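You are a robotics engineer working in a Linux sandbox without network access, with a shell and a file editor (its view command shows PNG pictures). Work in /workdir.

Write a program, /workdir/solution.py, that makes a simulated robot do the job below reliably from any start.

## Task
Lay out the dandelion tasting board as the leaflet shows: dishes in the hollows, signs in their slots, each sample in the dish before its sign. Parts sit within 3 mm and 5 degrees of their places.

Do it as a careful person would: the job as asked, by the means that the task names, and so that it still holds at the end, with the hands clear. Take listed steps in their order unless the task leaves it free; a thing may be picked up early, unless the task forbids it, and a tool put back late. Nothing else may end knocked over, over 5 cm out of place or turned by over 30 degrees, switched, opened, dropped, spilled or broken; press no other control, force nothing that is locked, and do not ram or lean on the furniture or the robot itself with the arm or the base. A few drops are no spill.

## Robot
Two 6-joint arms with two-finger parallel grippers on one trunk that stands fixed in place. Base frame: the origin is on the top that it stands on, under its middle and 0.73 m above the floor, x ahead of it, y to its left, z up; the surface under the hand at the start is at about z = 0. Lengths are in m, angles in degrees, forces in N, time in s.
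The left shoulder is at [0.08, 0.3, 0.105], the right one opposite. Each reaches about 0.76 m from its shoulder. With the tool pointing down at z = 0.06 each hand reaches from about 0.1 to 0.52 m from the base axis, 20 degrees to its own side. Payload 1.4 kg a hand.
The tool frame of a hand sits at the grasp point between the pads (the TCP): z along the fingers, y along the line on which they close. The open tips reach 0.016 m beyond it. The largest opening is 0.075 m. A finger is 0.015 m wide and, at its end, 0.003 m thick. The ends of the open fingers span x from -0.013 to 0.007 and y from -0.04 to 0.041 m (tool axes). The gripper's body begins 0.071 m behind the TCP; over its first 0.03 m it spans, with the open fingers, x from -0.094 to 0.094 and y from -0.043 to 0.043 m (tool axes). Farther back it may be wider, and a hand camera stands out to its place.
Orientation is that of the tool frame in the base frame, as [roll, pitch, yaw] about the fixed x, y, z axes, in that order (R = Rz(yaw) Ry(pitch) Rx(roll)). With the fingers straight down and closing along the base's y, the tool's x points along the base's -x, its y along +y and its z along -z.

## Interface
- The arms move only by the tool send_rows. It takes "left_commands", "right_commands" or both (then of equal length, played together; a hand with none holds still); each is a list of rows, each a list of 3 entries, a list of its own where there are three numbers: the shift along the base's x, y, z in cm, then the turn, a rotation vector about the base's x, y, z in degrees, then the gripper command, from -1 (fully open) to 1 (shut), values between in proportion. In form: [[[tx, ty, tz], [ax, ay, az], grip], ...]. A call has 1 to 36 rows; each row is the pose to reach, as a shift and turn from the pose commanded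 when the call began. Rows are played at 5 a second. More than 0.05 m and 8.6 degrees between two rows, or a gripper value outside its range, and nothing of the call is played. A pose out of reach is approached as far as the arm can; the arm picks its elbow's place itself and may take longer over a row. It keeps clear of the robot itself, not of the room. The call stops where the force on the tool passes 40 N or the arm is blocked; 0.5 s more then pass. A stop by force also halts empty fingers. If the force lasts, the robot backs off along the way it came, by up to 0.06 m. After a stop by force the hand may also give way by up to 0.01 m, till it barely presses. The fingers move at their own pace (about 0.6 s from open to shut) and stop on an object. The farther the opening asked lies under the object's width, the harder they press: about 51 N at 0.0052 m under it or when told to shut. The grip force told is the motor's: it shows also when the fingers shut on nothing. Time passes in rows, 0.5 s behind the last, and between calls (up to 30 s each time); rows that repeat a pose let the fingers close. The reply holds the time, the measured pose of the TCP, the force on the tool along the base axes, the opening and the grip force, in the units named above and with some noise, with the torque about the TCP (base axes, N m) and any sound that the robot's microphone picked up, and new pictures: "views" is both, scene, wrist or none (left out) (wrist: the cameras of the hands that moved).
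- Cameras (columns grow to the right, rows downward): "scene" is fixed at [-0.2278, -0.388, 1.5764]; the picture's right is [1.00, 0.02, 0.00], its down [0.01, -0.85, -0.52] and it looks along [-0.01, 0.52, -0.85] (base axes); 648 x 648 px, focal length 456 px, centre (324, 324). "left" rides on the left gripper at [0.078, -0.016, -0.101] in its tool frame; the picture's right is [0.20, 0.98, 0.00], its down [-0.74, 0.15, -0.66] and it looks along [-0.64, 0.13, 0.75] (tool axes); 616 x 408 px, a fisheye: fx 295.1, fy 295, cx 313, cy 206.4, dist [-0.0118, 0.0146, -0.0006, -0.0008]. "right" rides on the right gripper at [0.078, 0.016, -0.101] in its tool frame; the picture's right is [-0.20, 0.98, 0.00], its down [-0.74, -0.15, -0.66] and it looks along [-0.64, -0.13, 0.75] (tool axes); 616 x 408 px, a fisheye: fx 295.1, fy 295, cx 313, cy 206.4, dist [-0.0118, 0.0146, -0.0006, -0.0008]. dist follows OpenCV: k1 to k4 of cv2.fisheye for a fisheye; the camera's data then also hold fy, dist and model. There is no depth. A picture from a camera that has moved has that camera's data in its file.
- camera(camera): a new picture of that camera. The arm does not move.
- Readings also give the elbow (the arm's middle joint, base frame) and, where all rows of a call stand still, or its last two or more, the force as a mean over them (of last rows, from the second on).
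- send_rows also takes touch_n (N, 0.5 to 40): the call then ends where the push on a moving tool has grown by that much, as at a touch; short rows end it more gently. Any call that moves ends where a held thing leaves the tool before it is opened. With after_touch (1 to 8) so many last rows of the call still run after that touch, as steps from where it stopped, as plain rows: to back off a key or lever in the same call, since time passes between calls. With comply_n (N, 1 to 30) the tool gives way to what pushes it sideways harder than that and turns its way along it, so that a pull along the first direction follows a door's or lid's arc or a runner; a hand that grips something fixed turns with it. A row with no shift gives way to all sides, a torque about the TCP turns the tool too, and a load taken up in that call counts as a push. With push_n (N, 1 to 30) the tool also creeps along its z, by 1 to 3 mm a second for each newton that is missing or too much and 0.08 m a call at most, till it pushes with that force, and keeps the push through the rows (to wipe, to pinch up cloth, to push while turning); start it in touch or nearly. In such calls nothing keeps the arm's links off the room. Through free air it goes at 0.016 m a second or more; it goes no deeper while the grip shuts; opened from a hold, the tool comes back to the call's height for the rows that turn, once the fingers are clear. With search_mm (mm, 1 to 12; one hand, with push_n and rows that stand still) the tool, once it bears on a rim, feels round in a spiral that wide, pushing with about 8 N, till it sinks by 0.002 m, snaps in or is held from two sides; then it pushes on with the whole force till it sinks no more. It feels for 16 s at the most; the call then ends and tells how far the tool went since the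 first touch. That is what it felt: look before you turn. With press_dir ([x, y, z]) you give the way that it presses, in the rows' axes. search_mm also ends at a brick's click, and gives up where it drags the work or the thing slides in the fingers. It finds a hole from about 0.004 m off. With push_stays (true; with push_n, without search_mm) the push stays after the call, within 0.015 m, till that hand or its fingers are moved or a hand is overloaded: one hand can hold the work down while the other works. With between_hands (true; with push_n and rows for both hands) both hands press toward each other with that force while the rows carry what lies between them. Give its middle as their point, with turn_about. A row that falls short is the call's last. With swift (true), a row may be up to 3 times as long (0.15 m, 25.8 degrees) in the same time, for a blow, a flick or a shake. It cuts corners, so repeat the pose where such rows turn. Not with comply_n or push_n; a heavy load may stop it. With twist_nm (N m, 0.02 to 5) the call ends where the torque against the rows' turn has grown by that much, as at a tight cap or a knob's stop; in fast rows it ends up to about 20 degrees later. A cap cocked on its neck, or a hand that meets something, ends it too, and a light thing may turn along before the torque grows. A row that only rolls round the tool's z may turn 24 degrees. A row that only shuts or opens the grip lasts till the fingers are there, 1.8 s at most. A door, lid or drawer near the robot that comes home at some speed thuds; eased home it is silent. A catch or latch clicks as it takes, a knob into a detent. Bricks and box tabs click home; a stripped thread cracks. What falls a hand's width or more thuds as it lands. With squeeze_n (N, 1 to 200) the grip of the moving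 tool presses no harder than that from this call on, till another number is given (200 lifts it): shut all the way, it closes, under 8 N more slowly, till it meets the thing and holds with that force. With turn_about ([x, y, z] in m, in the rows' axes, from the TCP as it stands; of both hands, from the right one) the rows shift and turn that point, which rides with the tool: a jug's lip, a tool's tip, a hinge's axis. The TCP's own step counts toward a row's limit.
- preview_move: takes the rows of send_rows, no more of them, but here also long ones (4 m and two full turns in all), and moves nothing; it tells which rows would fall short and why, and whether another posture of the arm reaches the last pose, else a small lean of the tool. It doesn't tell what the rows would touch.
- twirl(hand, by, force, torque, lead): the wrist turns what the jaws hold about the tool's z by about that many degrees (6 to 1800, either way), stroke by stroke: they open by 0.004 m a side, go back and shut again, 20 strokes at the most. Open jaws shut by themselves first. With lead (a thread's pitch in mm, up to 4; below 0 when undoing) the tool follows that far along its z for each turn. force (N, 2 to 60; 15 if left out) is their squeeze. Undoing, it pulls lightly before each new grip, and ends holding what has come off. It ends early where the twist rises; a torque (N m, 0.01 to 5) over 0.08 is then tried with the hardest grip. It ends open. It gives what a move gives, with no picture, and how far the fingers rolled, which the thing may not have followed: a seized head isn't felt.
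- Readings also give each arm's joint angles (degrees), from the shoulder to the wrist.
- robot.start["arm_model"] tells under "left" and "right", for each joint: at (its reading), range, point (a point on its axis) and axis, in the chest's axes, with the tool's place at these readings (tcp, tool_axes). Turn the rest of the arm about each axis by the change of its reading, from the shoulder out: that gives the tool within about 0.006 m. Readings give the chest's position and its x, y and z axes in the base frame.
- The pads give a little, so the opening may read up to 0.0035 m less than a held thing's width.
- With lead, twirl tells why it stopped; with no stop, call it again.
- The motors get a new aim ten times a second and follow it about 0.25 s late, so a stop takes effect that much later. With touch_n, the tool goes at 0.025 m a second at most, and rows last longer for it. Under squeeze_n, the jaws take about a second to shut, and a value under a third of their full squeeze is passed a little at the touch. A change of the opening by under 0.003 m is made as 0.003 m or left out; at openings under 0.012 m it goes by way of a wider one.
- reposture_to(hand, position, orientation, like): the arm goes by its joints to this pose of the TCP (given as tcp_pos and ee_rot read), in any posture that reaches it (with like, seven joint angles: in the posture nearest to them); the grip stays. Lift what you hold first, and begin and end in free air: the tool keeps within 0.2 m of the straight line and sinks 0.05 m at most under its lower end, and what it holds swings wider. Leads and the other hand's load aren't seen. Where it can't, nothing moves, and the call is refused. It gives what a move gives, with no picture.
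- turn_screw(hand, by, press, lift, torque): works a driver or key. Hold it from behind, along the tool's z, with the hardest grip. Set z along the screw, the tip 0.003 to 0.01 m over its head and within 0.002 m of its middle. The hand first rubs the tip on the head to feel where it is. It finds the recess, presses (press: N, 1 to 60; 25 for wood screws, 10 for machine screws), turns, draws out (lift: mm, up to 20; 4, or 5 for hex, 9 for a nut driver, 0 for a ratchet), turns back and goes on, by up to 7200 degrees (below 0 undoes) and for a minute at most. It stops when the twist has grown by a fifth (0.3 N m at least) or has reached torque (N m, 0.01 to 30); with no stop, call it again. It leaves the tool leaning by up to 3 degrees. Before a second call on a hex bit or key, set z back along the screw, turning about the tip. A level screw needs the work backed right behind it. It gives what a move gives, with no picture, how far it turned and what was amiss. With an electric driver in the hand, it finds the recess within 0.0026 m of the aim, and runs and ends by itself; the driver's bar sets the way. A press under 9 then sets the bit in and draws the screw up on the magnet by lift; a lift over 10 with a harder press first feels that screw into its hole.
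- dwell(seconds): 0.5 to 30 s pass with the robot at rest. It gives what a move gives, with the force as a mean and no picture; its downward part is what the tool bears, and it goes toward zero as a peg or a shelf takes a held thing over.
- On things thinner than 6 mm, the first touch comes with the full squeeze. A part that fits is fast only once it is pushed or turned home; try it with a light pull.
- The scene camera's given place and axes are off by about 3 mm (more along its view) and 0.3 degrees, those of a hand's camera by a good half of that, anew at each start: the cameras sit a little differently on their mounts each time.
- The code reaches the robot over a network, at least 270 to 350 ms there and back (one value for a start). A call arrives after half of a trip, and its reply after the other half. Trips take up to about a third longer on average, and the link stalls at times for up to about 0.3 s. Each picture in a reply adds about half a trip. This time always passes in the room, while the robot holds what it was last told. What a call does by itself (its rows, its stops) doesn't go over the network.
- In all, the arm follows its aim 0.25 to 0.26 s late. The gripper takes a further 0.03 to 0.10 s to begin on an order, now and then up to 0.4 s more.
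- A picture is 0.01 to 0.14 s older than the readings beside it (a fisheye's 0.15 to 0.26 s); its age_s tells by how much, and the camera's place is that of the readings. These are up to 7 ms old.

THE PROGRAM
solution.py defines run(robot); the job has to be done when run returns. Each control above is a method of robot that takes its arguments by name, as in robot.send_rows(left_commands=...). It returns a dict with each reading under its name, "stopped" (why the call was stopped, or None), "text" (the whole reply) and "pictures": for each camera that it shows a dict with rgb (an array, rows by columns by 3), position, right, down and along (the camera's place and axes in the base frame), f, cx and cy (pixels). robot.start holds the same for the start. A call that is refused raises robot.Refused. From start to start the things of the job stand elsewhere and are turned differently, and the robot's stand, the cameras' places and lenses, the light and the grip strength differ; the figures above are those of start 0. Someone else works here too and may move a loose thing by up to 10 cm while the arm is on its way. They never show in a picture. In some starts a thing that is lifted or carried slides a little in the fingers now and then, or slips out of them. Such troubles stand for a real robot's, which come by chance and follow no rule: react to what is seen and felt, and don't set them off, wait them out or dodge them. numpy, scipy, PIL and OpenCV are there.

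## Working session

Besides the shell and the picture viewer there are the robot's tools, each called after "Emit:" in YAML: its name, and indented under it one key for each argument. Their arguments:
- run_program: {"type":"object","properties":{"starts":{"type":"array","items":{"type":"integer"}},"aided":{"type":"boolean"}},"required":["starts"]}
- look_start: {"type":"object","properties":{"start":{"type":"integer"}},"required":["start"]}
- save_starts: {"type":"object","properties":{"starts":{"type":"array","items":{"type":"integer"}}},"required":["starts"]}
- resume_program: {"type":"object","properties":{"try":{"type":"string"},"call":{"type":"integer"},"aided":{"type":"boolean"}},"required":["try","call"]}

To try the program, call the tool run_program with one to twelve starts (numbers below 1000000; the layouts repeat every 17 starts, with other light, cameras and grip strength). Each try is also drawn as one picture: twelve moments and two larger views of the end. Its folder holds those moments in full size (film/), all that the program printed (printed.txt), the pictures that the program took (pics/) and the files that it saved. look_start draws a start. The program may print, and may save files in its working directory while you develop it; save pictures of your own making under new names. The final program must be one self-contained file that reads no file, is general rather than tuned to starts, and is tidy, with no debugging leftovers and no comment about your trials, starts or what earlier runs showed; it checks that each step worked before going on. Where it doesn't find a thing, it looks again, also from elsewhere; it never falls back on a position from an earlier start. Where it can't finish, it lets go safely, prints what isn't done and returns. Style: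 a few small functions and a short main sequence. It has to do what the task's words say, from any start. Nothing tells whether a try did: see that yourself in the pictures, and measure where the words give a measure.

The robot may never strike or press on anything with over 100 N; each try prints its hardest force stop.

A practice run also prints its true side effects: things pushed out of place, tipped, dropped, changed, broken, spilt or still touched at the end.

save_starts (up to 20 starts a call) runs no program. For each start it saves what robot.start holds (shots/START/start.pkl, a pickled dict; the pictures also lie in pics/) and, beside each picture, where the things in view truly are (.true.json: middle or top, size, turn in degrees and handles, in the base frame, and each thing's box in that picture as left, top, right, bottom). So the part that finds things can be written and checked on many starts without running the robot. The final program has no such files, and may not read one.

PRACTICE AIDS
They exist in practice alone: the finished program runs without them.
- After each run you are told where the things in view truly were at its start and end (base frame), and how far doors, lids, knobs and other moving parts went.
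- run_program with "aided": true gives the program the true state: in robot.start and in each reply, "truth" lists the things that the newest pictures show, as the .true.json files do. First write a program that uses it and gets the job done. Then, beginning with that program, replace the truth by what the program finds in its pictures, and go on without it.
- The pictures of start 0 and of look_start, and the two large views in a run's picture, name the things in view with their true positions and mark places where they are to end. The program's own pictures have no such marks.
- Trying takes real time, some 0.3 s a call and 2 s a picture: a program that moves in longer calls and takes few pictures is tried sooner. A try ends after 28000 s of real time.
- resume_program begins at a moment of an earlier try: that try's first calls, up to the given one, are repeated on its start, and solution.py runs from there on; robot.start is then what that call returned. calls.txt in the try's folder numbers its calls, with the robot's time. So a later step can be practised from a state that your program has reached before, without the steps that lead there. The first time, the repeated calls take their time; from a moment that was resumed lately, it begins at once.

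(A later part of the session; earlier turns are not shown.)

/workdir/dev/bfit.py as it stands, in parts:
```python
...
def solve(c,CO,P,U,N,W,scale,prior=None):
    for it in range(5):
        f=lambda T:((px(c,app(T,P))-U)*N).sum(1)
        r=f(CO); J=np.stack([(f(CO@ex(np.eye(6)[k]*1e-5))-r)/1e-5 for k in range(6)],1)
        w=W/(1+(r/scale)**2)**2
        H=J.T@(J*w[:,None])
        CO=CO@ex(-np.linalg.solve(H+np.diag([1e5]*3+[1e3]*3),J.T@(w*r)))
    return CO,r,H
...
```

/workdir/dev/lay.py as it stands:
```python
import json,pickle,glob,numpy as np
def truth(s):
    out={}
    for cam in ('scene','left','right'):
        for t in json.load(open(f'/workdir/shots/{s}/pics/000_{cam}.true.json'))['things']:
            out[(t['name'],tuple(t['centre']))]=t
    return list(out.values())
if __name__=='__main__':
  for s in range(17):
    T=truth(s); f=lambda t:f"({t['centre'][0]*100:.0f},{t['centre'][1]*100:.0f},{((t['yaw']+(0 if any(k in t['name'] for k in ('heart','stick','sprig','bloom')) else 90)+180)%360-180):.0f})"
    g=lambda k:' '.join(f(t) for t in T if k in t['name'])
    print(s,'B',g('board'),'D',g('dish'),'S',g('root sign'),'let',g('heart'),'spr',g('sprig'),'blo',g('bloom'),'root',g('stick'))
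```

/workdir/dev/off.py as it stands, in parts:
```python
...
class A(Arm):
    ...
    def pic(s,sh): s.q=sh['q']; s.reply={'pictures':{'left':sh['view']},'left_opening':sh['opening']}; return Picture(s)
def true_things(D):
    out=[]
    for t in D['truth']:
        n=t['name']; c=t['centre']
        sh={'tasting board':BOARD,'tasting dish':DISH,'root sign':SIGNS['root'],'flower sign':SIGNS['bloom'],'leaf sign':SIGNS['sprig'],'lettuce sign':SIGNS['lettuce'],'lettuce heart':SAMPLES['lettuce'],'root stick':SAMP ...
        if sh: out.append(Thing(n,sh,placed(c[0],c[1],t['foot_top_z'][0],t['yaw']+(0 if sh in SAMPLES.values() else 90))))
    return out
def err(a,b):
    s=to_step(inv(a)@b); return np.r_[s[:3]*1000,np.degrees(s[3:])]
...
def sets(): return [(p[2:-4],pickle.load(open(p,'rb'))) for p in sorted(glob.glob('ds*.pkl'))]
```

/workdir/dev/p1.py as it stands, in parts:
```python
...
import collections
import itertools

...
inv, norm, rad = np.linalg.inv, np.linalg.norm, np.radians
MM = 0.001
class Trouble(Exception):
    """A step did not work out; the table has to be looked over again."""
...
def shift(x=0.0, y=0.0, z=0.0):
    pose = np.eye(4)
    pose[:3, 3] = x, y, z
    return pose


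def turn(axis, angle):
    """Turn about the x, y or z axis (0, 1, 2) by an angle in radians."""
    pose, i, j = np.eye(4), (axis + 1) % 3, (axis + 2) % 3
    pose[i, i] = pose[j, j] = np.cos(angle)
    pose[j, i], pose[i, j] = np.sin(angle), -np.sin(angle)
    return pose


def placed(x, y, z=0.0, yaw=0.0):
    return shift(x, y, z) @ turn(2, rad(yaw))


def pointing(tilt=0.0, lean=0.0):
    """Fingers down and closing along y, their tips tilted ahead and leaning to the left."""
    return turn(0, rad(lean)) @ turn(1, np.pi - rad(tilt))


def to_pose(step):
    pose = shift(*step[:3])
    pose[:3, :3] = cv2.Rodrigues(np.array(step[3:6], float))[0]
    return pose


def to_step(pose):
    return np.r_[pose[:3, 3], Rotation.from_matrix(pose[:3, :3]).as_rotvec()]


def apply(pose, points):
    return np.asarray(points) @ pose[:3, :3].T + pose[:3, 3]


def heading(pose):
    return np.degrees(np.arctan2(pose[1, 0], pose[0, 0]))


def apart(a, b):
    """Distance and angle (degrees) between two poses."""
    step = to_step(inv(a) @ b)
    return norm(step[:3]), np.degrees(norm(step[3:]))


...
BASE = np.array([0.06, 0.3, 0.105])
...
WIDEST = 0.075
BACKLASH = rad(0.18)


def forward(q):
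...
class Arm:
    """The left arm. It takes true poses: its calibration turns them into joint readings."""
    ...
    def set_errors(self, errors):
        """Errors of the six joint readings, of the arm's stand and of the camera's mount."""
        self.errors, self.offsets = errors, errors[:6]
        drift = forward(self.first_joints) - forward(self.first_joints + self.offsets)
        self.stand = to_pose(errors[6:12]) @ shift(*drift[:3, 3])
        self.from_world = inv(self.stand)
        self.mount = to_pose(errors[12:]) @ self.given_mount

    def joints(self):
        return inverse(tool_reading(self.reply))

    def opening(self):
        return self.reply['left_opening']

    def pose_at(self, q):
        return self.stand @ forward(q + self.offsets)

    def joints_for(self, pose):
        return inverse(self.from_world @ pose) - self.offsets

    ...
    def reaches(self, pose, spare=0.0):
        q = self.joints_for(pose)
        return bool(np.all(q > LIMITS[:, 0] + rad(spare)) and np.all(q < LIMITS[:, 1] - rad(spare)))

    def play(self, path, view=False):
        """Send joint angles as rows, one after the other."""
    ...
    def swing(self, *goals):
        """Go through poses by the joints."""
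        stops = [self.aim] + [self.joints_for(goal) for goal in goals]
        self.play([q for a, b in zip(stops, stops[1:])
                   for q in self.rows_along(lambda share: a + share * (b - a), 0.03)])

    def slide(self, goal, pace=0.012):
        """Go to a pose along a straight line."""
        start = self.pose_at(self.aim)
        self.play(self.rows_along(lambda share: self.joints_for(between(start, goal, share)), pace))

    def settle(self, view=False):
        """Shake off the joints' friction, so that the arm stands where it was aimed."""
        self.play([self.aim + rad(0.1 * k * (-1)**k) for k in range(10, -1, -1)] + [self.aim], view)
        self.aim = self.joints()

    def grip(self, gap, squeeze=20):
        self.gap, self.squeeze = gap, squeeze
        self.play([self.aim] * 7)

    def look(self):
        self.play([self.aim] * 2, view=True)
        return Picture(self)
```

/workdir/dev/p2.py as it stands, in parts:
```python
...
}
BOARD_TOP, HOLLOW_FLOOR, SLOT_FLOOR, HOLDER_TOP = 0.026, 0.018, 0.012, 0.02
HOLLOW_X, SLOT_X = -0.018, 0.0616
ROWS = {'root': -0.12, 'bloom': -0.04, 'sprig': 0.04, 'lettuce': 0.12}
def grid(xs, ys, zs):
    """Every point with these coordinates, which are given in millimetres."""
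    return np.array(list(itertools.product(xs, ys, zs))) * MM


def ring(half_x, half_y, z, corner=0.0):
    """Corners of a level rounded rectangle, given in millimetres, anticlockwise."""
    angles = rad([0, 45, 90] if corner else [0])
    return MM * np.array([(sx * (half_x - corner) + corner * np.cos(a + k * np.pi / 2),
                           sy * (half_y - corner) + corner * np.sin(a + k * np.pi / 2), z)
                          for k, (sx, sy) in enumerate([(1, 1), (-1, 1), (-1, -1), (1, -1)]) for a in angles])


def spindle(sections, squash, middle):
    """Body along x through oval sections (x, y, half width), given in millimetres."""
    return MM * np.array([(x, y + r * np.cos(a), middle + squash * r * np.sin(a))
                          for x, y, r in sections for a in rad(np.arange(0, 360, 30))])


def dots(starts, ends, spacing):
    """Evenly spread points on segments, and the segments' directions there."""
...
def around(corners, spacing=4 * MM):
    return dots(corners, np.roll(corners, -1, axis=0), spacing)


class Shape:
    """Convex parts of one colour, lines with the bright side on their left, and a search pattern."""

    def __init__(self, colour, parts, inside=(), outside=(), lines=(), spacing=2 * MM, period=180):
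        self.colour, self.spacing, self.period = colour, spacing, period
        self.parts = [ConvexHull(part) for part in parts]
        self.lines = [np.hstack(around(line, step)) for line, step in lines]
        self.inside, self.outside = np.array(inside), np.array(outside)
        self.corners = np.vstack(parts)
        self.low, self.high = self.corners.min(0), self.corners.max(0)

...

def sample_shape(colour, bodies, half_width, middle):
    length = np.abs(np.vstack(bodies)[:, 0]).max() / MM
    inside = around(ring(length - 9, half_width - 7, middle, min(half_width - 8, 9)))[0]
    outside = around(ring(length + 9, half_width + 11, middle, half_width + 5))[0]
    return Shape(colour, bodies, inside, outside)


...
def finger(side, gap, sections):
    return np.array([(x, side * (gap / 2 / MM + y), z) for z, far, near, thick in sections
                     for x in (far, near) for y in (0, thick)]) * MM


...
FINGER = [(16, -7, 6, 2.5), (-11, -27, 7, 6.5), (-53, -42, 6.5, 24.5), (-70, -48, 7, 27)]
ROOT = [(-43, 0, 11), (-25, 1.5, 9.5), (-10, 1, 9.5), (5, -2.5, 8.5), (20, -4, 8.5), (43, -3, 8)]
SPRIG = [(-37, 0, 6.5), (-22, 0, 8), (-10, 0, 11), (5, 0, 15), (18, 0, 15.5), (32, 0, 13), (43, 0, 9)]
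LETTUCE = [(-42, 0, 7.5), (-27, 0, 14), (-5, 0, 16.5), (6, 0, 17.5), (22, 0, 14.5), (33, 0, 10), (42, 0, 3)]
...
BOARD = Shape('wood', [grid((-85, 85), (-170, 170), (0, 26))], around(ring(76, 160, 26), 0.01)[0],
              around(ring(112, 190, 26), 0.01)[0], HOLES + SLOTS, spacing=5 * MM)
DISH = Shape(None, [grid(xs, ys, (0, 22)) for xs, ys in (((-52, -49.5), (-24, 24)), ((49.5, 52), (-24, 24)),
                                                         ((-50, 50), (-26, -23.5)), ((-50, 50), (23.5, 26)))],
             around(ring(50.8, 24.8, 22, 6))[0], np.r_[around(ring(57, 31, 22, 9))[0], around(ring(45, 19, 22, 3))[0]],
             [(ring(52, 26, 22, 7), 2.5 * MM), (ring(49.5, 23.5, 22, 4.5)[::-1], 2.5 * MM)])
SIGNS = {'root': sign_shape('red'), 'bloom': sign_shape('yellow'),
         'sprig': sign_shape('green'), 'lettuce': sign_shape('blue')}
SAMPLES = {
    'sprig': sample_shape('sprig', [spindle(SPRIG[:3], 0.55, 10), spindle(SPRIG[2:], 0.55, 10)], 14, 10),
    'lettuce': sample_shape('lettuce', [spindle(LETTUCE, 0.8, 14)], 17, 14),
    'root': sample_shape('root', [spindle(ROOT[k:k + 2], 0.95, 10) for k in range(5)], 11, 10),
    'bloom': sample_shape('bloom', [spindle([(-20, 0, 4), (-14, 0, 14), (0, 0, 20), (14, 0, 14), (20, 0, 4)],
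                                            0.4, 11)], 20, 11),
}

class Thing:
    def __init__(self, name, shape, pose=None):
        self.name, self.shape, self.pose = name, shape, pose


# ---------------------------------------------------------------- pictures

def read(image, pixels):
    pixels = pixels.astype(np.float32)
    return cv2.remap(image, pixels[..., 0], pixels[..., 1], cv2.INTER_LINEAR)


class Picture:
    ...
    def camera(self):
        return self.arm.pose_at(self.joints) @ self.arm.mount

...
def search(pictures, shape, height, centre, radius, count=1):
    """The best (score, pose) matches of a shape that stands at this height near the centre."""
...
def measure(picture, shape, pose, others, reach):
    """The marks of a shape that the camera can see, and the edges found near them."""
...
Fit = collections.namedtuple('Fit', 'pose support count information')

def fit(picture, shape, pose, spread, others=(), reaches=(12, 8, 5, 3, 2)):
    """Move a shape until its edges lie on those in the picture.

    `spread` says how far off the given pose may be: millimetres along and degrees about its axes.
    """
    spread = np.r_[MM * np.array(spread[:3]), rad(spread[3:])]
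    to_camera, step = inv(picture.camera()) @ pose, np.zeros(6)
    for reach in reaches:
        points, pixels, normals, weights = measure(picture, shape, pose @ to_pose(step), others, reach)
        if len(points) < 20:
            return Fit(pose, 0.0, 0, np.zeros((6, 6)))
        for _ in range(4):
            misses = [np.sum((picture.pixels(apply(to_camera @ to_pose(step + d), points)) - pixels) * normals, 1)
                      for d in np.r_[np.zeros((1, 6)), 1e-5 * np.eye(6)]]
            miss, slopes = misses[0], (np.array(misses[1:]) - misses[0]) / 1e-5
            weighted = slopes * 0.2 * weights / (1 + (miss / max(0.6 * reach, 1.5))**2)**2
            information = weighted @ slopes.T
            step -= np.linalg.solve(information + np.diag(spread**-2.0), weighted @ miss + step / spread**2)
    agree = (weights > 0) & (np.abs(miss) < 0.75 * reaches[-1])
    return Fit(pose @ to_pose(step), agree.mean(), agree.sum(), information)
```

```bash
cd /workdir/dev; python3 - <<'E'
s=open('p1.py').read()
old=s[s.index('    def settle(self'):s.index('    def grip(self')]
new='''    def reach(self, goal, within=0.7 * MM):
        """Slide to a pose and shake off the joints' friction until the tool stands there."""
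        for _ in range(4):
            self.slide(goal)
            self.play([self.aim + SHAKE * k / 10 * (-1)**k for k in range(10, -1, -1)] + [self.aim])
            self.aim = self.joints()
            if apart(self.pose(), goal)[0] < within:
                return

'''
s=s.replace(old,new).replace("BACKLASH = rad(0.18)\n","BACKLASH = rad(0.18)\nSHAKE = rad([1, 1, -1, 1, 1, -1])  # turns every joint, yet hardly moves the fingertips\n")
open('p1.py','w').write(s)
s=open('p2.py').read()
s=s.replace('''    def __init__(self, colour, parts, inside=(), outside=(), lines=(), spacing=2 * MM, period=180):
        self.colour, self.spacing, self.period = colour, spacing, period
''','''    def __init__(self, colour, parts, inside=(), outside=(), lines=(), spacing=2 * MM, ragged=2):
        self.colour, self.spacing, self.ragged = colour, spacing, ragged
''').replace("def sample_shape(colour, bodies, half_width, middle):","def sample_shape(colour, bodies, half_width, middle, ragged=2):").replace("return Shape(colour, bodies, inside, outside)","return Shape(colour, bodies, inside, outside, ragged=ragged)")
s=s.replace("SPRIG = [(-37, 0, 6.5), (-22, 0, 8), (-10, 0, 11), (5, 0, 15), (18, 0, 15.5), (32, 0, 13), (43, 0, 9)]","SPRIG = [(-35, -2.3, 6), (-22, -1.4, 8), (-10, -0.6, 11), (5, 0.3, 15), (18, 1.2, 15.5), (32, 2, 13), (43, 2.8, 9)]")
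s=s.replace("0.55, 10)], 14, 10)","0.55, 10)], 14, 10, 5)")
s=s.replace('''[spindle([(-20, 0, 4), (-14, 0, 14), (0, 0, 20), (14, 0, 14), (20, 0, 4)],
                                            0.4, 11)], 20, 11),''','''[np.vstack([ring(r + 0.1, r + 0.1, z, r) for r, z in ((12, 3), (21, 11), (13, 18))])],
                          20, 11, 6),''')
s=s[:s.index('def fit(')]+'''def fit(picture, shape, pose, spread, others=(), reaches=(12, 8, 5, 3, 2), pivot=(0, 0, 0)):
    """Move a shape until its edges lie on those in the picture.

    `spread` says how far off the given pose may be: millimetres along its axes, then degrees
    about them, through the pivot.
    """
    def moved(step):
        return pose @ shift(*pivot) @ to_pose(step) @ inv(shift(*pivot))

    spread = np.r_[MM * np.array(spread[:3]), rad(spread[3:])]
    from_world, step = inv(picture.camera()), np.zeros(6)
    for reach in np.maximum(reaches, shape.ragged):
        points, pixels, normals, weights = measure(picture, shape, moved(step), others, reach)
        if len(points) < 20:
            return Fit(pose, 0.0, 0, np.zeros((6, 6)))
        for _ in range(4):
            misses = [np.sum((picture.pixels(apply(from_world @ moved(step + d), points)) - pixels) * normals, 1)
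                      for d in np.r_[np.zeros((1, 6)), 1e-5 * np.eye(6)]]
            miss, slopes = misses[0], (np.array(misses[1:]) - misses[0]) / 1e-5
            weighted = slopes * weights / shape.ragged**2 / (1 + (miss / max(0.8 * reach, 1.5))**2)**2
            information = weighted @ slopes.T
            step -= np.linalg.solve(information + np.diag(spread**-2.0), weighted @ miss + step / spread**2)
    agree = (weights > 0) & (np.abs(miss) < 0.75 * reach)
    return Fit(moved(step), agree.mean(), agree.sum(), information)
'''
s=s.replace('''class Thing:
    def __init__(self, name, shape, pose=None):
        self.name, self.shape, self.pose = name, shape, pose


''','''class Thing:
    """A shape at a pose. A part of the set also has a kind and a place in the board's frame."""

    def __init__(self, name, shape, pose=None, kind=None, place=None):
        self.name, self.shape, self.pose, self.kind, self.place = name, shape, pose, kind, place


''')
open('p2.py','w').write(s)
E
cat > p3.py <<'E'


# ---------------------------------------------------------------- grasps and ways

# width and squeeze (N): how a part is held; tips: their height on it; depth: how far it sinks
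# into its place; rest: its height before it is moved; period: the turn that leaves it unchanged.
Kind = collections.namedtuple('Kind', 'width squeeze tips depth rest period spares offsets tilts')
KINDS = {
    'dish': Kind(0.052, 25, 0.011, 0.008, 0, 180, (20, 10), (0, -15, -30), (0, 10, 20, 30, 37, 44)),
    'sign': Kind(0.046, 45, 0.047, 0.014, 0.006, 360, (8,), (1,), (20, 10, 26, 32, 38, 44)),
    'sprig': Kind(0.030, 4, 0.005, 0.020, 0, 360, (22, 6), (3,), (0, 10, -8)),
    'lettuce': Kind(0.035, 4, 0.010, 0.020, 0, 360, (20, 4), (2,), (0, 10, -8)),
    'root': Kind(0.019, 6, 0.004, 0.020, 0, 360, (22, 12), (-3,), (0, 10, -8)),
    'bloom': Kind(0.040, 4, 0.004, 0.020, 0, 30, (20, 10), (0,), (0, 10, -8)),
}
Grasp = collections.namedtuple('Grasp', 'tool gap cost')
CLEAR = 0.032  # straight rise that frees the fingers of a part, or a part of its place
TIPS = shift(z=-FINGER[0][0] * MM)
BODY = np.r_[grid(range(-94, 11, 26), range(-43, 44, 14), (-71, -101)),
             grid([94], range(-42, 11, 13), [-87]), grid([108], range(-42, 11, 13), [-104])]
MAST = Thing('mast', Shape(None, [grid((-45, 45), (-45, 45), (0, 600))]), np.eye(4))
HOLDER = Shape(None, [grid((-45, 45), (-55, 55), (0, 20))])
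LEAFLET = Shape(None, [np.r_[grid((100, 300), (-270, 270), [0]), grid((235, 300), (-270, 270), [266])]])


def grasps_of(kind):
    """Tool poses on a part; the steeper and the more central, the cheaper."""
    flips = (0, 180) if kind.period == 360 else (0,)
    leans = (0, 12, -12) if kind is KINDS['dish'] else (0,)
    return [Grasp(placed(0, 0, kind.tips, flip) @ shift(offset * MM) @ pointing(tilt, lean) @ TIPS,
                  kind.width + spare * MM,
                  abs(tilt - kind.tilts[0]) + abs(offset) / 3 + 3 * abs(lean) + (kind.spares[0] - spare))
            for flip, offset, tilt, lean, spare
            in itertools.product(flips, kind.offsets, kind.tilts, leans, kind.spares)]


@functools.lru_cache
def gripper_points(gap):
    blades = [finger(side, gap, FINGER) for side in (-1, 1)]
    return np.vstack([BODY] + [dots(b[:-4], b[4:], 6 * MM)[0] for b in blades] + blades)


def clearance(points, obstacles):
    """The least distance of points from the table and from other things; negative inside them."""
    least = points[:, 2].min()
    for thing in obstacles:
        local = apply(inv(thing.pose), points)
        if np.maximum(thing.shape.low - local, local - thing.shape.high).max(1).min() < 0.03:
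            for part in thing.shape.parts:
                least = min(least, (local @ part.equations[:, :3].T + part.equations[:, 3]).max(1).min())
    return least


def usable(arm, kind, pose, grasps, obstacles, release=False):
    """For each grasp that the arm can reach without a collision: (cost, the part's frame)."""
    found = {}
    for key, grasp in grasps.items():
        for angle in range(0, 360, kind.period):
            frame = pose @ turn(2, rad(angle))
            tool = frame @ grasp.tool
            if arm.reaches(tool, 2) and arm.reaches(shift(z=CLEAR) @ tool, 2):
                points = gripper_points(kind.width + 3 * MM if release else grasp.gap)
                room = clearance(apply(tool, points), obstacles)
                cost = grasp.cost + 8 * max(4 - room / MM, 0) + 4 * abs(arm.joints_for(tool)[5])
                if room > -1.5 * MM and cost < found.get(key, [np.inf])[0]:
                    found[key] = cost, frame
    return found


def free_spots(part, obstacles):
    """Poses on the bare table near the robot, the nearest to the part first."""
    spots = [placed(*BASE[:2], 0, azimuth) @ placed(radius, 0, 0, yaw) for radius in np.arange(0.16, 0.41, 0.03)
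             for azimuth in np.arange(-70, 71, 1.7 / radius) for yaw in range(0, 360, 20)]
    body = np.vstack([around(ring(*part.shape.high[:2] / MM, z), 0.01)[0] for z in (16, 17)])
    for spot in sorted(spots, key=lambda spot: norm((spot - part.pose)[:2, 3])):
        if clearance(apply(spot, body), obstacles) > 0.015:
            yield spot


def plan(arm, part, goal, obstacles):
    """A grasp, the part's frame, and where to take it: to the goal, or to a spot to regrasp it."""
    grasps = dict(enumerate(grasps_of(part.kind)))
    steep = {key: g for key, g in grasps.items() if part.kind is not KINDS['dish'] or g.tool[2, 2] < -0.93}
    picks = usable(arm, part.kind, part.pose, grasps, obstacles)
    puts = usable(arm, part.kind, goal, steep, obstacles, release=True)

    def cheapest(starts, ends):
        return min(((starts[key][0] + ends[key][0], key) for key in starts if key in ends), default=None)

    if cheapest(picks, puts):
        key = cheapest(picks, puts)[1]
        return grasps[key], picks[key][1], puts[key][1], True
    options = []
    for spot in free_spots(part, obstacles) if picks and puts and part.kind is not KINDS['sign'] else ():
        downs = usable(arm, part.kind, spot, {key: grasps[key] for key in picks}, obstacles, release=True)
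        ups = downs and usable(arm, part.kind, spot, {key: grasps[key] for key in puts}, obstacles)
        if ups:
            (first, key), (second, _) = cheapest(picks, downs), cheapest(ups, puts)
            options.append((first + second, len(options), grasps[key], picks[key][1], downs[key][1]))
        if len(options) == 25:
            break
    if not options:
        raise Trouble(f'no grasp takes the {part.name} to its place')
    return *min(options)[2:], False


def above(arm, tool, rise):
    """The tool raised, and drawn toward the robot as far as its reach demands."""
    inward = BASE[:2] - tool[:2, 3]
    for back, less in sorted(itertools.product(np.arange(0, 0.1, 0.01), repeat=2), key=lambda p: p[0] + 2.5 * p[1]):
        raised = shift(*(back * inward / norm(inward)), max(rise - less, CLEAR)) @ tool
        if arm.reaches(raised):
            return raised
    raise Trouble('a pose is out of reach')


def drawn_in(arm, tool):
    """The same turn of the arm and of the wrist, with the hand high up and close to the robot."""
    q = arm.joints_for(tool)
    q[1:5] = arm.joints_for(shift(BASE[0] + 0.25, BASE[1], 0.175) @ pointing(12))[1:5]
    return arm.pose_at(q)


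def travel(arm, goal, obstacles, load=np.zeros((0, 3))):
    """Go by the shortest of a few ways on which the hand and its load keep clear of everything."""
    here, points = arm.pose_at(arm.aim), np.r_[gripper_points(arm.gap), load]
    first, last = drawn_in(arm, here), drawn_in(arm, goal)

    def badness(way):
        stops = [arm.joints_for(pose) for pose in [here] + way]
        course = [a + share * (b - a) for a, b in zip(stops, stops[1:])
                  for share in np.arange(0, 1, 0.06 / (np.abs(b - a)[:5].max() + 0.3 * abs(b - a)[5] + 0.06))]
        room = np.array([clearance(apply(arm.pose_at(q), points), obstacles) for q in course]) / MM
        return np.sum(np.maximum(12 - room, 0)**2) + 20 * len(way)

    arm.swing(*min([[goal], [first, goal], [last, goal], [first, last, goal]], key=badness))
E
cat > p4.py <<'E'


# ---------------------------------------------------------------- finding things

FINGERS = Shape('grey', [finger(side, WIDEST, FINGER[k:k + 2]) for side in (-1, 1) for k in (0, 1)],
                spacing=1.5 * MM)
MIDDLE, EVERYWHERE = (0.3, 0.3), 0.52


def sweep(arm, twist=0):
    """Pictures of the whole table, taken from a height at which nothing is in the way."""
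    azimuths = np.arange(68, -80, -28) + twist
    near = [placed(*BASE[:2], 0, a) @ shift(0.16, 0, 0.13) @ pointing() for a in azimuths]
    far = [placed(*BASE[:2], 0, a) @ shift(0.33, 0, 0.16) @ pointing(6) for a in azimuths[::-1]]
    pictures = []
    for view in near + far:
        arm.swing(view if arm.reaches(view) else above(arm, shift(z=-0.04) @ view, 0.04))
        pictures.append(arm.look())
    return pictures


def mount_error(arm, pictures):
    """How far the camera sits off its given place, told by where the open fingers show."""
    shifts = []
    for picture in map(copy.copy, pictures):
        picture.free = np.float32(np.indices(picture.free.shape)[0] < 262)
        tool = arm.pose_at(picture.joints)
        shifts.append(to_step(inv(tool) @ fit(picture, FINGERS, tool, (3, 3, 3, 0.05, 0.05, 0.05)).pose)[:3])
    return -np.median(shifts, axis=0)


def adjust(arm, sightings, board, mount):
    """Choose the arm's errors and the board's pose so that all sightings of the board agree."""
    spread = np.r_[rad([0.3, 0.8, 0.8, 3, 2.5, 2.5]), 0.002, 0.002, 0.005, rad([0.2, 0.7, 0.1]),
                   [0.4 * MM] * 3, rad([0.15] * 3), 0.05, 0.05, 0.2]
    usual = np.r_[np.zeros(12), mount, np.zeros(6)]
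    jitter = np.diag(np.r_[[0.5 * MM] * 3, rad([0.12] * 3)]**2)
    terms = [(picture, inv(inv(picture.camera()) @ seen.pose),
              np.linalg.cholesky(inv(inv(seen.information / 2) + jitter)).T) for picture, seen in sightings]

    def board_for(scaled):
        values = usual + spread * scaled
        arm.set_errors(values[:18])
        return board @ shift(*values[18:20]) @ turn(2, values[20])

    def misses(scaled):
        pose = board_for(scaled)
        return np.r_[scaled, np.ravel([weight @ to_step(seen @ inv(picture.camera()) @ pose)
                                       for picture, seen, weight in terms])]

    return board_for(least_squares(misses, np.zeros(21), loss='soft_l1', max_nfev=30).x)


def calibrate(arm, pictures):
    """Find the board and learn from it how the arm's readings err. Gives the board's pose."""
    def sightings(guesses, spread, reaches):
        fits = [(picture, fit(picture, BOARD, pose, spread, (), reaches)) for picture, pose in guesses]
        return [(picture, seen) for picture, seen in fits if seen.support > 0.8 and seen.count > 200]

    mount = mount_error(arm, pictures[:5])
    rough = search(pictures, BOARD, 0, MIDDLE, EVERYWHERE)[0][1]
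    guesses = [(picture, search([picture], BOARD, 0, rough[:2, 3], 0.05)[0][1]) for picture in pictures]
    seen = sightings(guesses, (15, 15, 10, 4, 4, 5), (18, 14, 10, 8, 5, 3, 2))
    if len(seen) < 2:
        raise Trouble('the board is not to be seen')
    board = adjust(arm, seen, rough, mount)
    for y, z, yaw, tilt in ((-0.05, 0.13, 80, 8), (0, 0.12, 40, 0), (0, 0.14, 0, 25), (0, 0.12, -40, 0),
                            (0.05, 0.13, -80, 8)):
        view = board @ placed(-0.07, y, z, yaw) @ pointing(tilt)
        if arm.reaches(view):
            arm.swing(view)
            pictures.append(arm.look())
    return adjust(arm, sightings([(p, board) for p in pictures], (8, 8, 6, 2, 2, 3), (12, 8, 5, 3, 2)), board, mount)


class Bench:
    """The board, its parts in the leaflet's order, and the arm that looks after them."""

    def __init__(self, arm):
        self.arm, self.holder, self.held = arm, None, None
        self.board = Thing('board', BOARD)
        self.dishes = [Thing('dish', DISH, None, KINDS['dish'], shift(HOLLOW_X, y, HOLLOW_FLOOR))
                       for y in ROWS.values()]
        self.signs = [Thing(f'{name} sign', SIGNS[name], None, KINDS['sign'], shift(SLOT_X, y, SLOT_FLOOR))
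                      for name, y in ROWS.items()]
        self.samples = [Thing(name, shape, None, KINDS[name], shift(HOLLOW_X, ROWS[name], DISH_FLOOR))
                        for name, shape in SAMPLES.items()]
        self.parts = self.dishes + self.signs + self.samples

    def others(self, thing):
        return [t for t in self.parts + [self.board, self.holder] if t and t is not thing and t.pose is not None]

    def obstacles(self, part):
        """What the fingers must not touch; the board counts only up to the floor of its hollows."""
        sunk = Thing('board', BOARD, shift(z=HOLLOW_FLOOR - BOARD_TOP) @ self.board.pose)
        return [t for t in self.others(part) if t is not self.board] + [sunk, MAST]

    def go(self, goal, part=None):
        leaflet = Thing('leaflet', LEAFLET, self.board.pose)
        load = apply(self.held, part.shape.corners) if part else np.zeros((0, 3))
        travel(self.arm, goal, self.others(part) + [leaflet, MAST], load)

    def on_board(self, pose):
        return bool(np.all(np.abs(apply(inv(self.board.pose), pose[:3, 3]))[:2] < BOARD.high[:2]))

    def survey(self):
        pictures = sweep(self.arm)
        self.board.pose = calibrate(self.arm, pictures)
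        for part in self.parts:
            part.pose = next(iter(self.candidates(part, pictures[:12], MIDDLE, EVERYWHERE)), None)
        if all(sign.pose is not None for sign in self.signs):
            poses = np.mean([sign.pose for sign in self.signs], axis=0)
            self.holder = Thing('holder', HOLDER, placed(*poses[:2, 3], 0, heading(poses)))

    def candidates(self, part, pictures, centre, radius):
        """Poses that the part may have, the likeliest first."""
        found = []
        for height, on_board in ((part.kind.rest, False), (part.place[2, 3], True)):
            if not on_board or norm(self.board.pose[:2, 3] - centre) < radius + 0.19:
                found += [(score, pose) for score, pose in search(pictures, part.shape, height, centre, radius, 6)
                          if score > (0.2 if part.shape is DISH else 0.45) and self.on_board(pose) == on_board]
        twins = [t.pose for t in self.others(part) if t.shape is part.shape]
        rated = []
        for score, pose in found:
            if all(norm((pose - twin)[:2, 3]) > 0.035 for twin in twins):
                best = max((self.match(part, picture, pose) for picture in nearest(pictures, pose)),
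                           key=lambda seen: seen.support)
                rated.append((score + best.support, best))
        return [seen.pose for _, seen in sorted(rated, key=lambda r: -r[0]) if seen.support > 0.5]

    def match(self, part, picture, pose):
        """Fit a resting part; a long sample is tried both ways round and is greener at its tip."""
        def rating(seen):
            ends = apply(inv(picture.camera()) @ seen.pose, grid((-35, -32, 32, 35), [0], [11]))
            blue = read(picture.tint, picture.pixels(ends)[None])[0, :, 1]
            return seen.support + 0.5 * (blue[:2].mean() - blue[2:].mean())

        ways = (0, 180) if part in self.samples and part.kind.period == 360 else (0,)
        return max((fit(picture, part.shape, pose @ turn(2, rad(way)), (10, 10, 1.5, 1, 1, 12), self.others(part),
                        (16, 12, 8, 5, 3, 2)) for way in ways), key=rating)

    def view_of(self, pose, height):
        """A tool pose from which a place shows just beyond the fingertips."""
        offset = pose[:2, 3] - BASE[:2]
        facing = placed(*BASE[:2], 0, np.degrees(np.arctan2(offset[1], offset[0])))
        radius = np.clip(norm(offset) - 0.02, 0.11, 0.44)
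        views = (facing @ shift(radius, 0, height) @ pointing(tilt) for tilt in range(0, 40, 4))
        return next(view for view in views if self.arm.reaches(view))

    def find(self, part):
        """Look for a part where it was last seen, else all over the table."""
        guesses = [] if part.pose is None else [part.pose]
        for twist in (0, 12, None):
            for guess in guesses[:3]:
                self.go(self.view_of(guess, 0.115))
                found = self.candidates(part, [self.arm.look()], guess[:2, 3], 0.04)
                if found:
                    part.pose = found[0]
                    return
            part.pose = None
            if twist is not None:
                self.go(drawn_in(self.arm, self.arm.pose()))
                guesses = self.candidates(part, sweep(self.arm, twist), MIDDLE, EVERYWHERE)
        raise Trouble(f'the {part.name} is not to be seen')

    def error(self, part):
        """How far a part is from its place: millimetres and degrees."""
        middle = shift(z=part.shape.high[2] / 2)
        place = self.board.pose @ part.place @ middle
        distance, _ = apart(place, part.pose @ middle)
        angle = min(apart(place @ turn(2, rad(a)), part.pose)[1] for a in range(0, 360, part.kind.period))
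        return distance / MM, 0 if part.name == 'bloom' else angle

    def in_place(self, part):
        return part.pose is not None and np.all(np.less(self.error(part), (2.5, 4)))


def nearest(pictures, pose):
    """The two pictures that show a place from closest by."""
    def distance(picture):
        local = apply(inv(picture.camera()) @ pose, grid((-25, 25), (-25, 25), [25]))
        return norm(local[0]) / (read(picture.free, picture.pixels(local)[None]).mean() + 0.01)
    return sorted(pictures, key=distance)[:2]


# ---------------------------------------------------------------- moving things

def pick(bench, part, grasp):
    """Close in on a part, looking again on the way down, and lift it clear."""
    arm, kind = bench.arm, part.kind
    arm.gap = grasp.gap
    bench.go(above(arm, part.pose @ grasp.tool, 0.06))
    for rise in (CLEAR, 0, 0):
        seen = fit(arm.look(), part.shape, part.pose, (6, 6, 1.5, 1, 1, 6), bench.others(part))
        if seen.support < 0.5:
            raise Trouble(f'the {part.name} is no longer where it was')
        part.pose = seen.pose
        arm.reach(shift(z=rise) @ part.pose @ grasp.tool, MM)
    bench.held = inv(arm.pose()) @ part.pose
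    arm.grip(0, kind.squeeze)
    check_hold(arm, part)
    refit_held(bench, part, arm.look())
    arm.slide(shift(z=CLEAR) @ arm.pose())
    arm.slide(above(arm, shift(z=-CLEAR) @ arm.pose(), 0.08), 0.02)
    check_hold(arm, part)


def check_hold(arm, part):
    if not 0.5 * part.kind.width < arm.opening() < part.kind.width + 6 * MM:
        raise Trouble(f'the {part.name} is not between the fingers')


def refit_held(bench, part, picture):
    """See how the part lies in the fingers now."""
    tool = bench.arm.pose()
    pads = apply(inv(bench.held), (0, 0, 0.01))
    seen = fit(picture, part.shape, tool @ bench.held, (3, 2, 2, 1.5, 5, 2), bench.others(part), pivot=pads)
    if seen.support < 0.5:
        raise Trouble(f'the {part.name} has shifted in the fingers')
    part.pose, bench.held = seen.pose, inv(tool) @ seen.pose


def sight_board(bench, picture):
    """The board's pose as it appears from here, which takes up what the calibration misses."""
    seen = fit(picture, BOARD, bench.board.pose, (4, 4, 1, 0.3, 0.3, 1), bench.others(bench.board), (8, 5, 3, 2))
    if seen.support < 0.55:
        raise Trouble('the board is no longer where it was')
    return seen.pose


def put(bench, part, goal, on_board):
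    """Lower a held part to its goal, steering by what the camera sees, and let go."""
    arm, kind, local = bench.arm, part.kind, inv(bench.board.pose) @ goal
    bench.go(above(arm, goal @ inv(bench.held), 0.07), part)
    for rise in (kind.depth + 0.012, kind.depth + 0.004, kind.depth + 0.003, 0):
        picture = arm.look()
        check_hold(arm, part)
        refit_held(bench, part, picture)
        if on_board:
            goal = sight_board(bench, picture) @ local
        arm.reach(shift(z=rise) @ goal @ inv(bench.held), 0.6 * MM)
    refit_held(bench, part, arm.look())
    let_go(bench)


def let_go(bench):
    arm = bench.arm
    arm.grip(min(arm.opening() + 5 * MM, WIDEST))
    bench.held = None
    arm.slide(shift(z=CLEAR) @ arm.pose())
    arm.gap = WIDEST
    arm.slide(above(arm, shift(z=-CLEAR) @ arm.pose(), 0.07), 0.02)


def lay(bench, part):
    """Bring one part to its place, until a look shows it there."""
    for _ in range(5):
        try:
            bench.find(part)
            if bench.in_place(part):
                return True
            grasp, part.pose, goal, final = plan(bench.arm, part, bench.board.pose @ part.place, bench.obstacles(part))
            pick(bench, part, grasp)
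            put(bench, part, goal, final)
        except Trouble as trouble:
            print(trouble)
            let_go(bench)
    return False


def run(robot):
    bench = Bench(Arm(robot))
    bench.survey()
    bench.signs.sort(key=lambda sign: apply(inv(bench.holder.pose), sign.pose[:3, 3])[0])
    for part in bench.dishes + bench.signs + bench.samples:
        if not lay(bench, part):
            print('not done:', part.name)
E
sed -i 's/^import itertools/import copy\nimport functools\nimport itertools/' p1.py
sed -i 's/^HOLLOW_X, SLOT_X = .*/DISH_FLOOR = HOLLOW_FLOOR + 0.0025\nHOLLOW_X, SLOT_X = -0.018, 0.0616/; s/, SLOT_FLOOR, HOLDER_TOP = 0.026, 0.018, 0.012, 0.02/, SLOT_FLOOR = 0.026, 0.018, 0.012/' p2.py
cat > t14.py <<'E'
exec(open('/workdir/dev/off.py').read())
import builtins
for name,D in sets():
    t0=time.time(); a=A(D,False); P=[a.pic(s) for s in D['shots'] if s['tag'] in('in','out')]; cal=[s for s in D['shots'] if s['tag']=='cal']
    a.swing=lambda *g:None; a.look=lambda:a.pic(cal.pop(0) if len(cal)>1 else cal[0]); sweep=lambda arm:P
    b=Bench(a); b.survey(); T=true_things(D); W=[t for t in T if t.shape is BOARD][0].pose@inv(b.board.pose); o=[]
    for p in b.parts:
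        if p.pose is None: o.append('MISSING'); continue
        e=min((err(t.pose,W@p.pose) for t in T if t.shape is p.shape),key=lambda e:norm(e[:2])); o.append(f'{norm(e[:3]):.0f}/{(e[5]+p.kind.period/2)%p.kind.period-p.kind.period/2:.0f}')
    print(name,np.degrees(a.errors-D['errors'])[3:6],err(np.eye(4),W)[:3],' '.join(o),f'{time.time()-t0:.0f}s'); t0=time.time()
    b.signs.sort(key=lambda sign: apply(inv(b.holder.pose), sign.pose[:3, 3])[0]); o=[]
    for p in b.dishes+b.signs+b.samples:
        if p.pose is None: continue
        for k in range(3):
            try: g,fr,goal,final=plan(a,p,b.board.pose@p.place,b.obstacles(p))
            except Trouble as e: o.append(p.name+' FAIL'); p.pose=b.board.pose@p.place; break
            o.append(f"{p.name[:1]}{np.degrees(np.arctan2(g.tool[0,2],-g.tool[2,2])):.0f}c{g.cost:.0f}"+('' if final else f'>({goal[0,3]:.2f},{goal[1,3]:.2f},{heading(goal):.0f})')); p.pose=goal
            if final: break
    print('    ',' '.join(o),f'{time.time()-t0:.0f}s')
E
python3 t14.py
```

```text
0 [0.75 0.04 0.03] [-0.75  1.26  0.  ] 2/0 3/0 1/-0 1/0 3/0 3/3 1/1 0/1 5/-2 3/-1 2/1 2/-7 37s
     d0c0 d0c0 d10c10 d20c30 l20c0 r20c0 b26c6 s20c0 s-8c9 l0c1 r0c1 b0c0 0s
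11 [0.68 0.11 0.06] [ 4.97 -3.87  0.  ] 1/-0 2/0 1/-0 MISSING 1/1 2/3 1/2 2/3 29/177 3/1 1/0 3/-3 33s
     d0c0 d0c0 d10c10 l20c0 r20c0 b26c6 s20c0 s0c1 l0c1 r0c1 b0c0 0s
12 [ 0.55 -0.02  0.02] [ -1.71 -13.39   0.  ] 3/-0 3/1 2/-0 2/0 1/2 3/2 3/10 2/1 3/-1 3/-3 3/0 2/-5 33s
     d0c0 d0c0 d0c0 d0c0 lettuce sign FAIL r44c24 bloom sign FAIL sprig sign FAIL s0c1 l0c1 r-0c1>(0.22,0.19,46) r0c1 b0c0 1s
15 [ 0.41  0.02 -0.  ] [1.58 0.63 0.  ] 1/-0 1/-0 1/0 2/1 1/2 2/3 1/1 2/2 1/-2 0/-1 2/0 2/-4 30s
     d0c0 d0c0 d20c20 d37c37>(0.30,0.62,53) d0c0 l20c0 r20c0 s20c0 b26c6 s0c1 l0c1 r0c1 b0c0 2s
2 [0.53 0.02 0.05] [ 1.73 -1.6   0.  ] 1/0 2/0 1/0 2/-0 2/-1 2/6 3/5 2/3 1/-1 1/-5 2/1 2/4 28s
     d0c0 d0c0 d0c0 d0c0 l32c12 r26c6 b44c24 s38c18 s0c1 l0c1 r0c1 b0c0 0s
20 [ 0.57  0.02 -0.01] [ 3.25 -1.77  0.  ] 2/-0 2/0 3/-0 1/0 1/-0 1/4 1/-2 1/2 2/-1 1/-0 1/1 3/2 28s
     d0c0 d0c0 d0c0 d20c20 l20c0 r20c0 b20c0 s20c0 s0c1 l0c1 r0c1 b0c0 0s
5 [ 0.76  0.04 -0.  ] [ 2.41 -1.73  0.  ] 1/-1 0/-0 1/-1 1/-1 2/-1 1/-4 2/-0 0/-4 28/177 2/-1 2/0 1/-4 28s
     d0c0 d0c5 d0c0 d0c36 r20c0 l20c0 s20c0 b20c0 s0c1 l0c1 r0c1 b0c0 0s
8 [ 0.53 -0.08 -0.03] [-1.79  4.81  0.  ] 1/0 1/1 2/-0 2/0 3/5 2/6 2/4 2/8 29/177 3/-0 4/0 3/-2 27s
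     d0c0 d0c0 d0c0 d0c0 l38c18 r26c6 bloom sign FAIL s38c18 s-0c1>(0.14,0.16,41) s0c1 l0c1 r-0c1>(0.20,0.09,44) r0c1 b0c0 1s
9 [0.46 0.07 0.08] [ 4.8  -2.38  0.  ] 2/0 2/-0 1/-0 1/0 3/2 4/5 3/3 3/3 2/-2 2/-0 2/0 3/2 29s
     d0c0 d0c0 d10c10 d20c20 lettuce sign FAIL r20c0 bloom sign FAIL s26c6 s-0c1>(0.21,0.42,-63) s0c1 l0c1 r0c1 b0c0 1s
```

```bash
cd /workdir/dev; cat > t15.py <<'E'
exec(open('/workdir/dev/off.py').read())
from lay import truth
a=A(dict(first=np.zeros(6),mount=np.eye(4)),False)
def rn(v): return '-' if not v else f'{v[0]}..{v[-1]}'
for s in (2,5,8,9,12,0,1,15):
    t={x['name']:x for x in truth(s)}; at=lambda x,z:placed(*x['centre'][:2],z,x['yaw']+90); B=at(t['tasting board'],0); o=[]
    for n,y in (('root',-.12),('flower',-.04),('leaf',.04),('lettuce',.12)):
        S=at(t[n+' sign'],.006); D=B@shift(SLOT_X,y,.012); r=[]
        for yaw,off in((0,.001),(-90,-.008)):
            ok=lambda P,k:all(a.reaches(shift(z=h)@P@placed(0,0,.047,yaw)@shift(off)@pointing(k)@TIPS,2) for h in(0,.03))
            r.append(rn([k for k in range(-10,62,2) if ok(S,k)])+'/'+rn([k for k in range(-10,62,2) if ok(D,k)]))
        o.append(n+' '+' F:'.join(r))
    print(s,' | '.join(o))
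E
python3 t15.py; python3 -c "
import pickle
d=pickle.load(open('/workdir/shots/0/start.pkl','rb')); print([j['range'] for j in d['arm_model']['left']['joints']] if 'joints' in d['arm_model']['left'] else d['arm_model']['left'])"
```

```text
2 root 20..60/14..60 F:28..60/20..60 | flower 40..60/8..60 F:56..60/14..60 | leaf 32..60/6..60 F:52..60/- | lettuce 30..60/6..60 F:36..60/-10..-4
5 root 6..60/0..60 F:-/-10..50 | flower 16..60/0..60 F:-/-10..24 | leaf 14..60/0..60 F:-/-10..12 | lettuce 8..60/4..60 F:18..44/-10..-8
8 root 24..60/6..60 F:26..60/6..60 | flower 46..60/2..60 F:52..60/-4..60 | leaf 34..60/0..60 F:46..60/-10..58 | lettuce 36..60/-2..60 F:36..60/-10..32
9 root 16..60/6..60 F:10..60/10..54 | flower 44..60/6..60 F:24..60/-8..6 | leaf 22..60/6..60 F:12..60/-10..0 | lettuce 48..60/8..60 F:18..60/-10..-4
12 root 42..60/8..60 F:26..60/8..60 | flower -/4..60 F:46..60/0..60 | leaf 48..60/2..60 F:34..60/-10..34 | lettuce -/2..60 F:38..60/-10..12
0 root 10..60/10..60 F:10..60/14..60 | flower 26..60/6..60 F:28..60/8..52 | leaf 16..60/6..60 F:22..60/-10..8 | lettuce 16..60/6..60 F:16..60/-10..0
1 root 6..60/10..60 F:6..60/20..60 | flower 18..60/8..60 F:30..60/- | leaf 14..60/8..60 F:28..60/- | lettuce 10..60/8..60 F:12..60/-10..-8
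15 root 4..60/4..60 F:4..60/-10..38 | flower 20..60/4..60 F:18..60/-10..12 | leaf 10..60/6..60 F:10..60/-10..4 | lettuce 14..60/10..60 F:10..60/-10..-6
{'at': [0.37, 25.09, 0.0, 75.84, 79.92, 89.77, 0.45], 'range': [[-148.0, 173.0], [-88.0, 118.0], [0.0, 0.0], [2.0, 175.0], [-88.0, 88.0], [2.0, 178.0], [-118.0, 118.0]], 'point': [[0.06, 0.3, -0.0409], [0.08, 0.2998, 0.0], [0.08, 0.2998, 0.0], [0.1919, 0.2991, 0.2391], [0.4439, 0.2975, 0.2516], [0.4823, 0.2973, 0.177], [0.4422, 0.2974, 0.1423]], 'axis': [[0.0, 0.0, -1.0], [0.0064, 1.0, 0.0], [0.0, 0.0, 0.0], [0.0064, 1.0, 0.0], [0.0064, 1.0, 0.0], [0.9999, -0.0064, -0.0149], [0.0149, 0.0039, 0.9999]], 'slides': [False, False, False, False, False, False, False], 'tcp': [0.3963, 0.2968, 0.012], 'tool_axes': [[-0.9999, -0.0014, 0.0149], [-0.0014, 1.0, -0.0039], [-0.0149, -0.0039, -0.9999]]}
```

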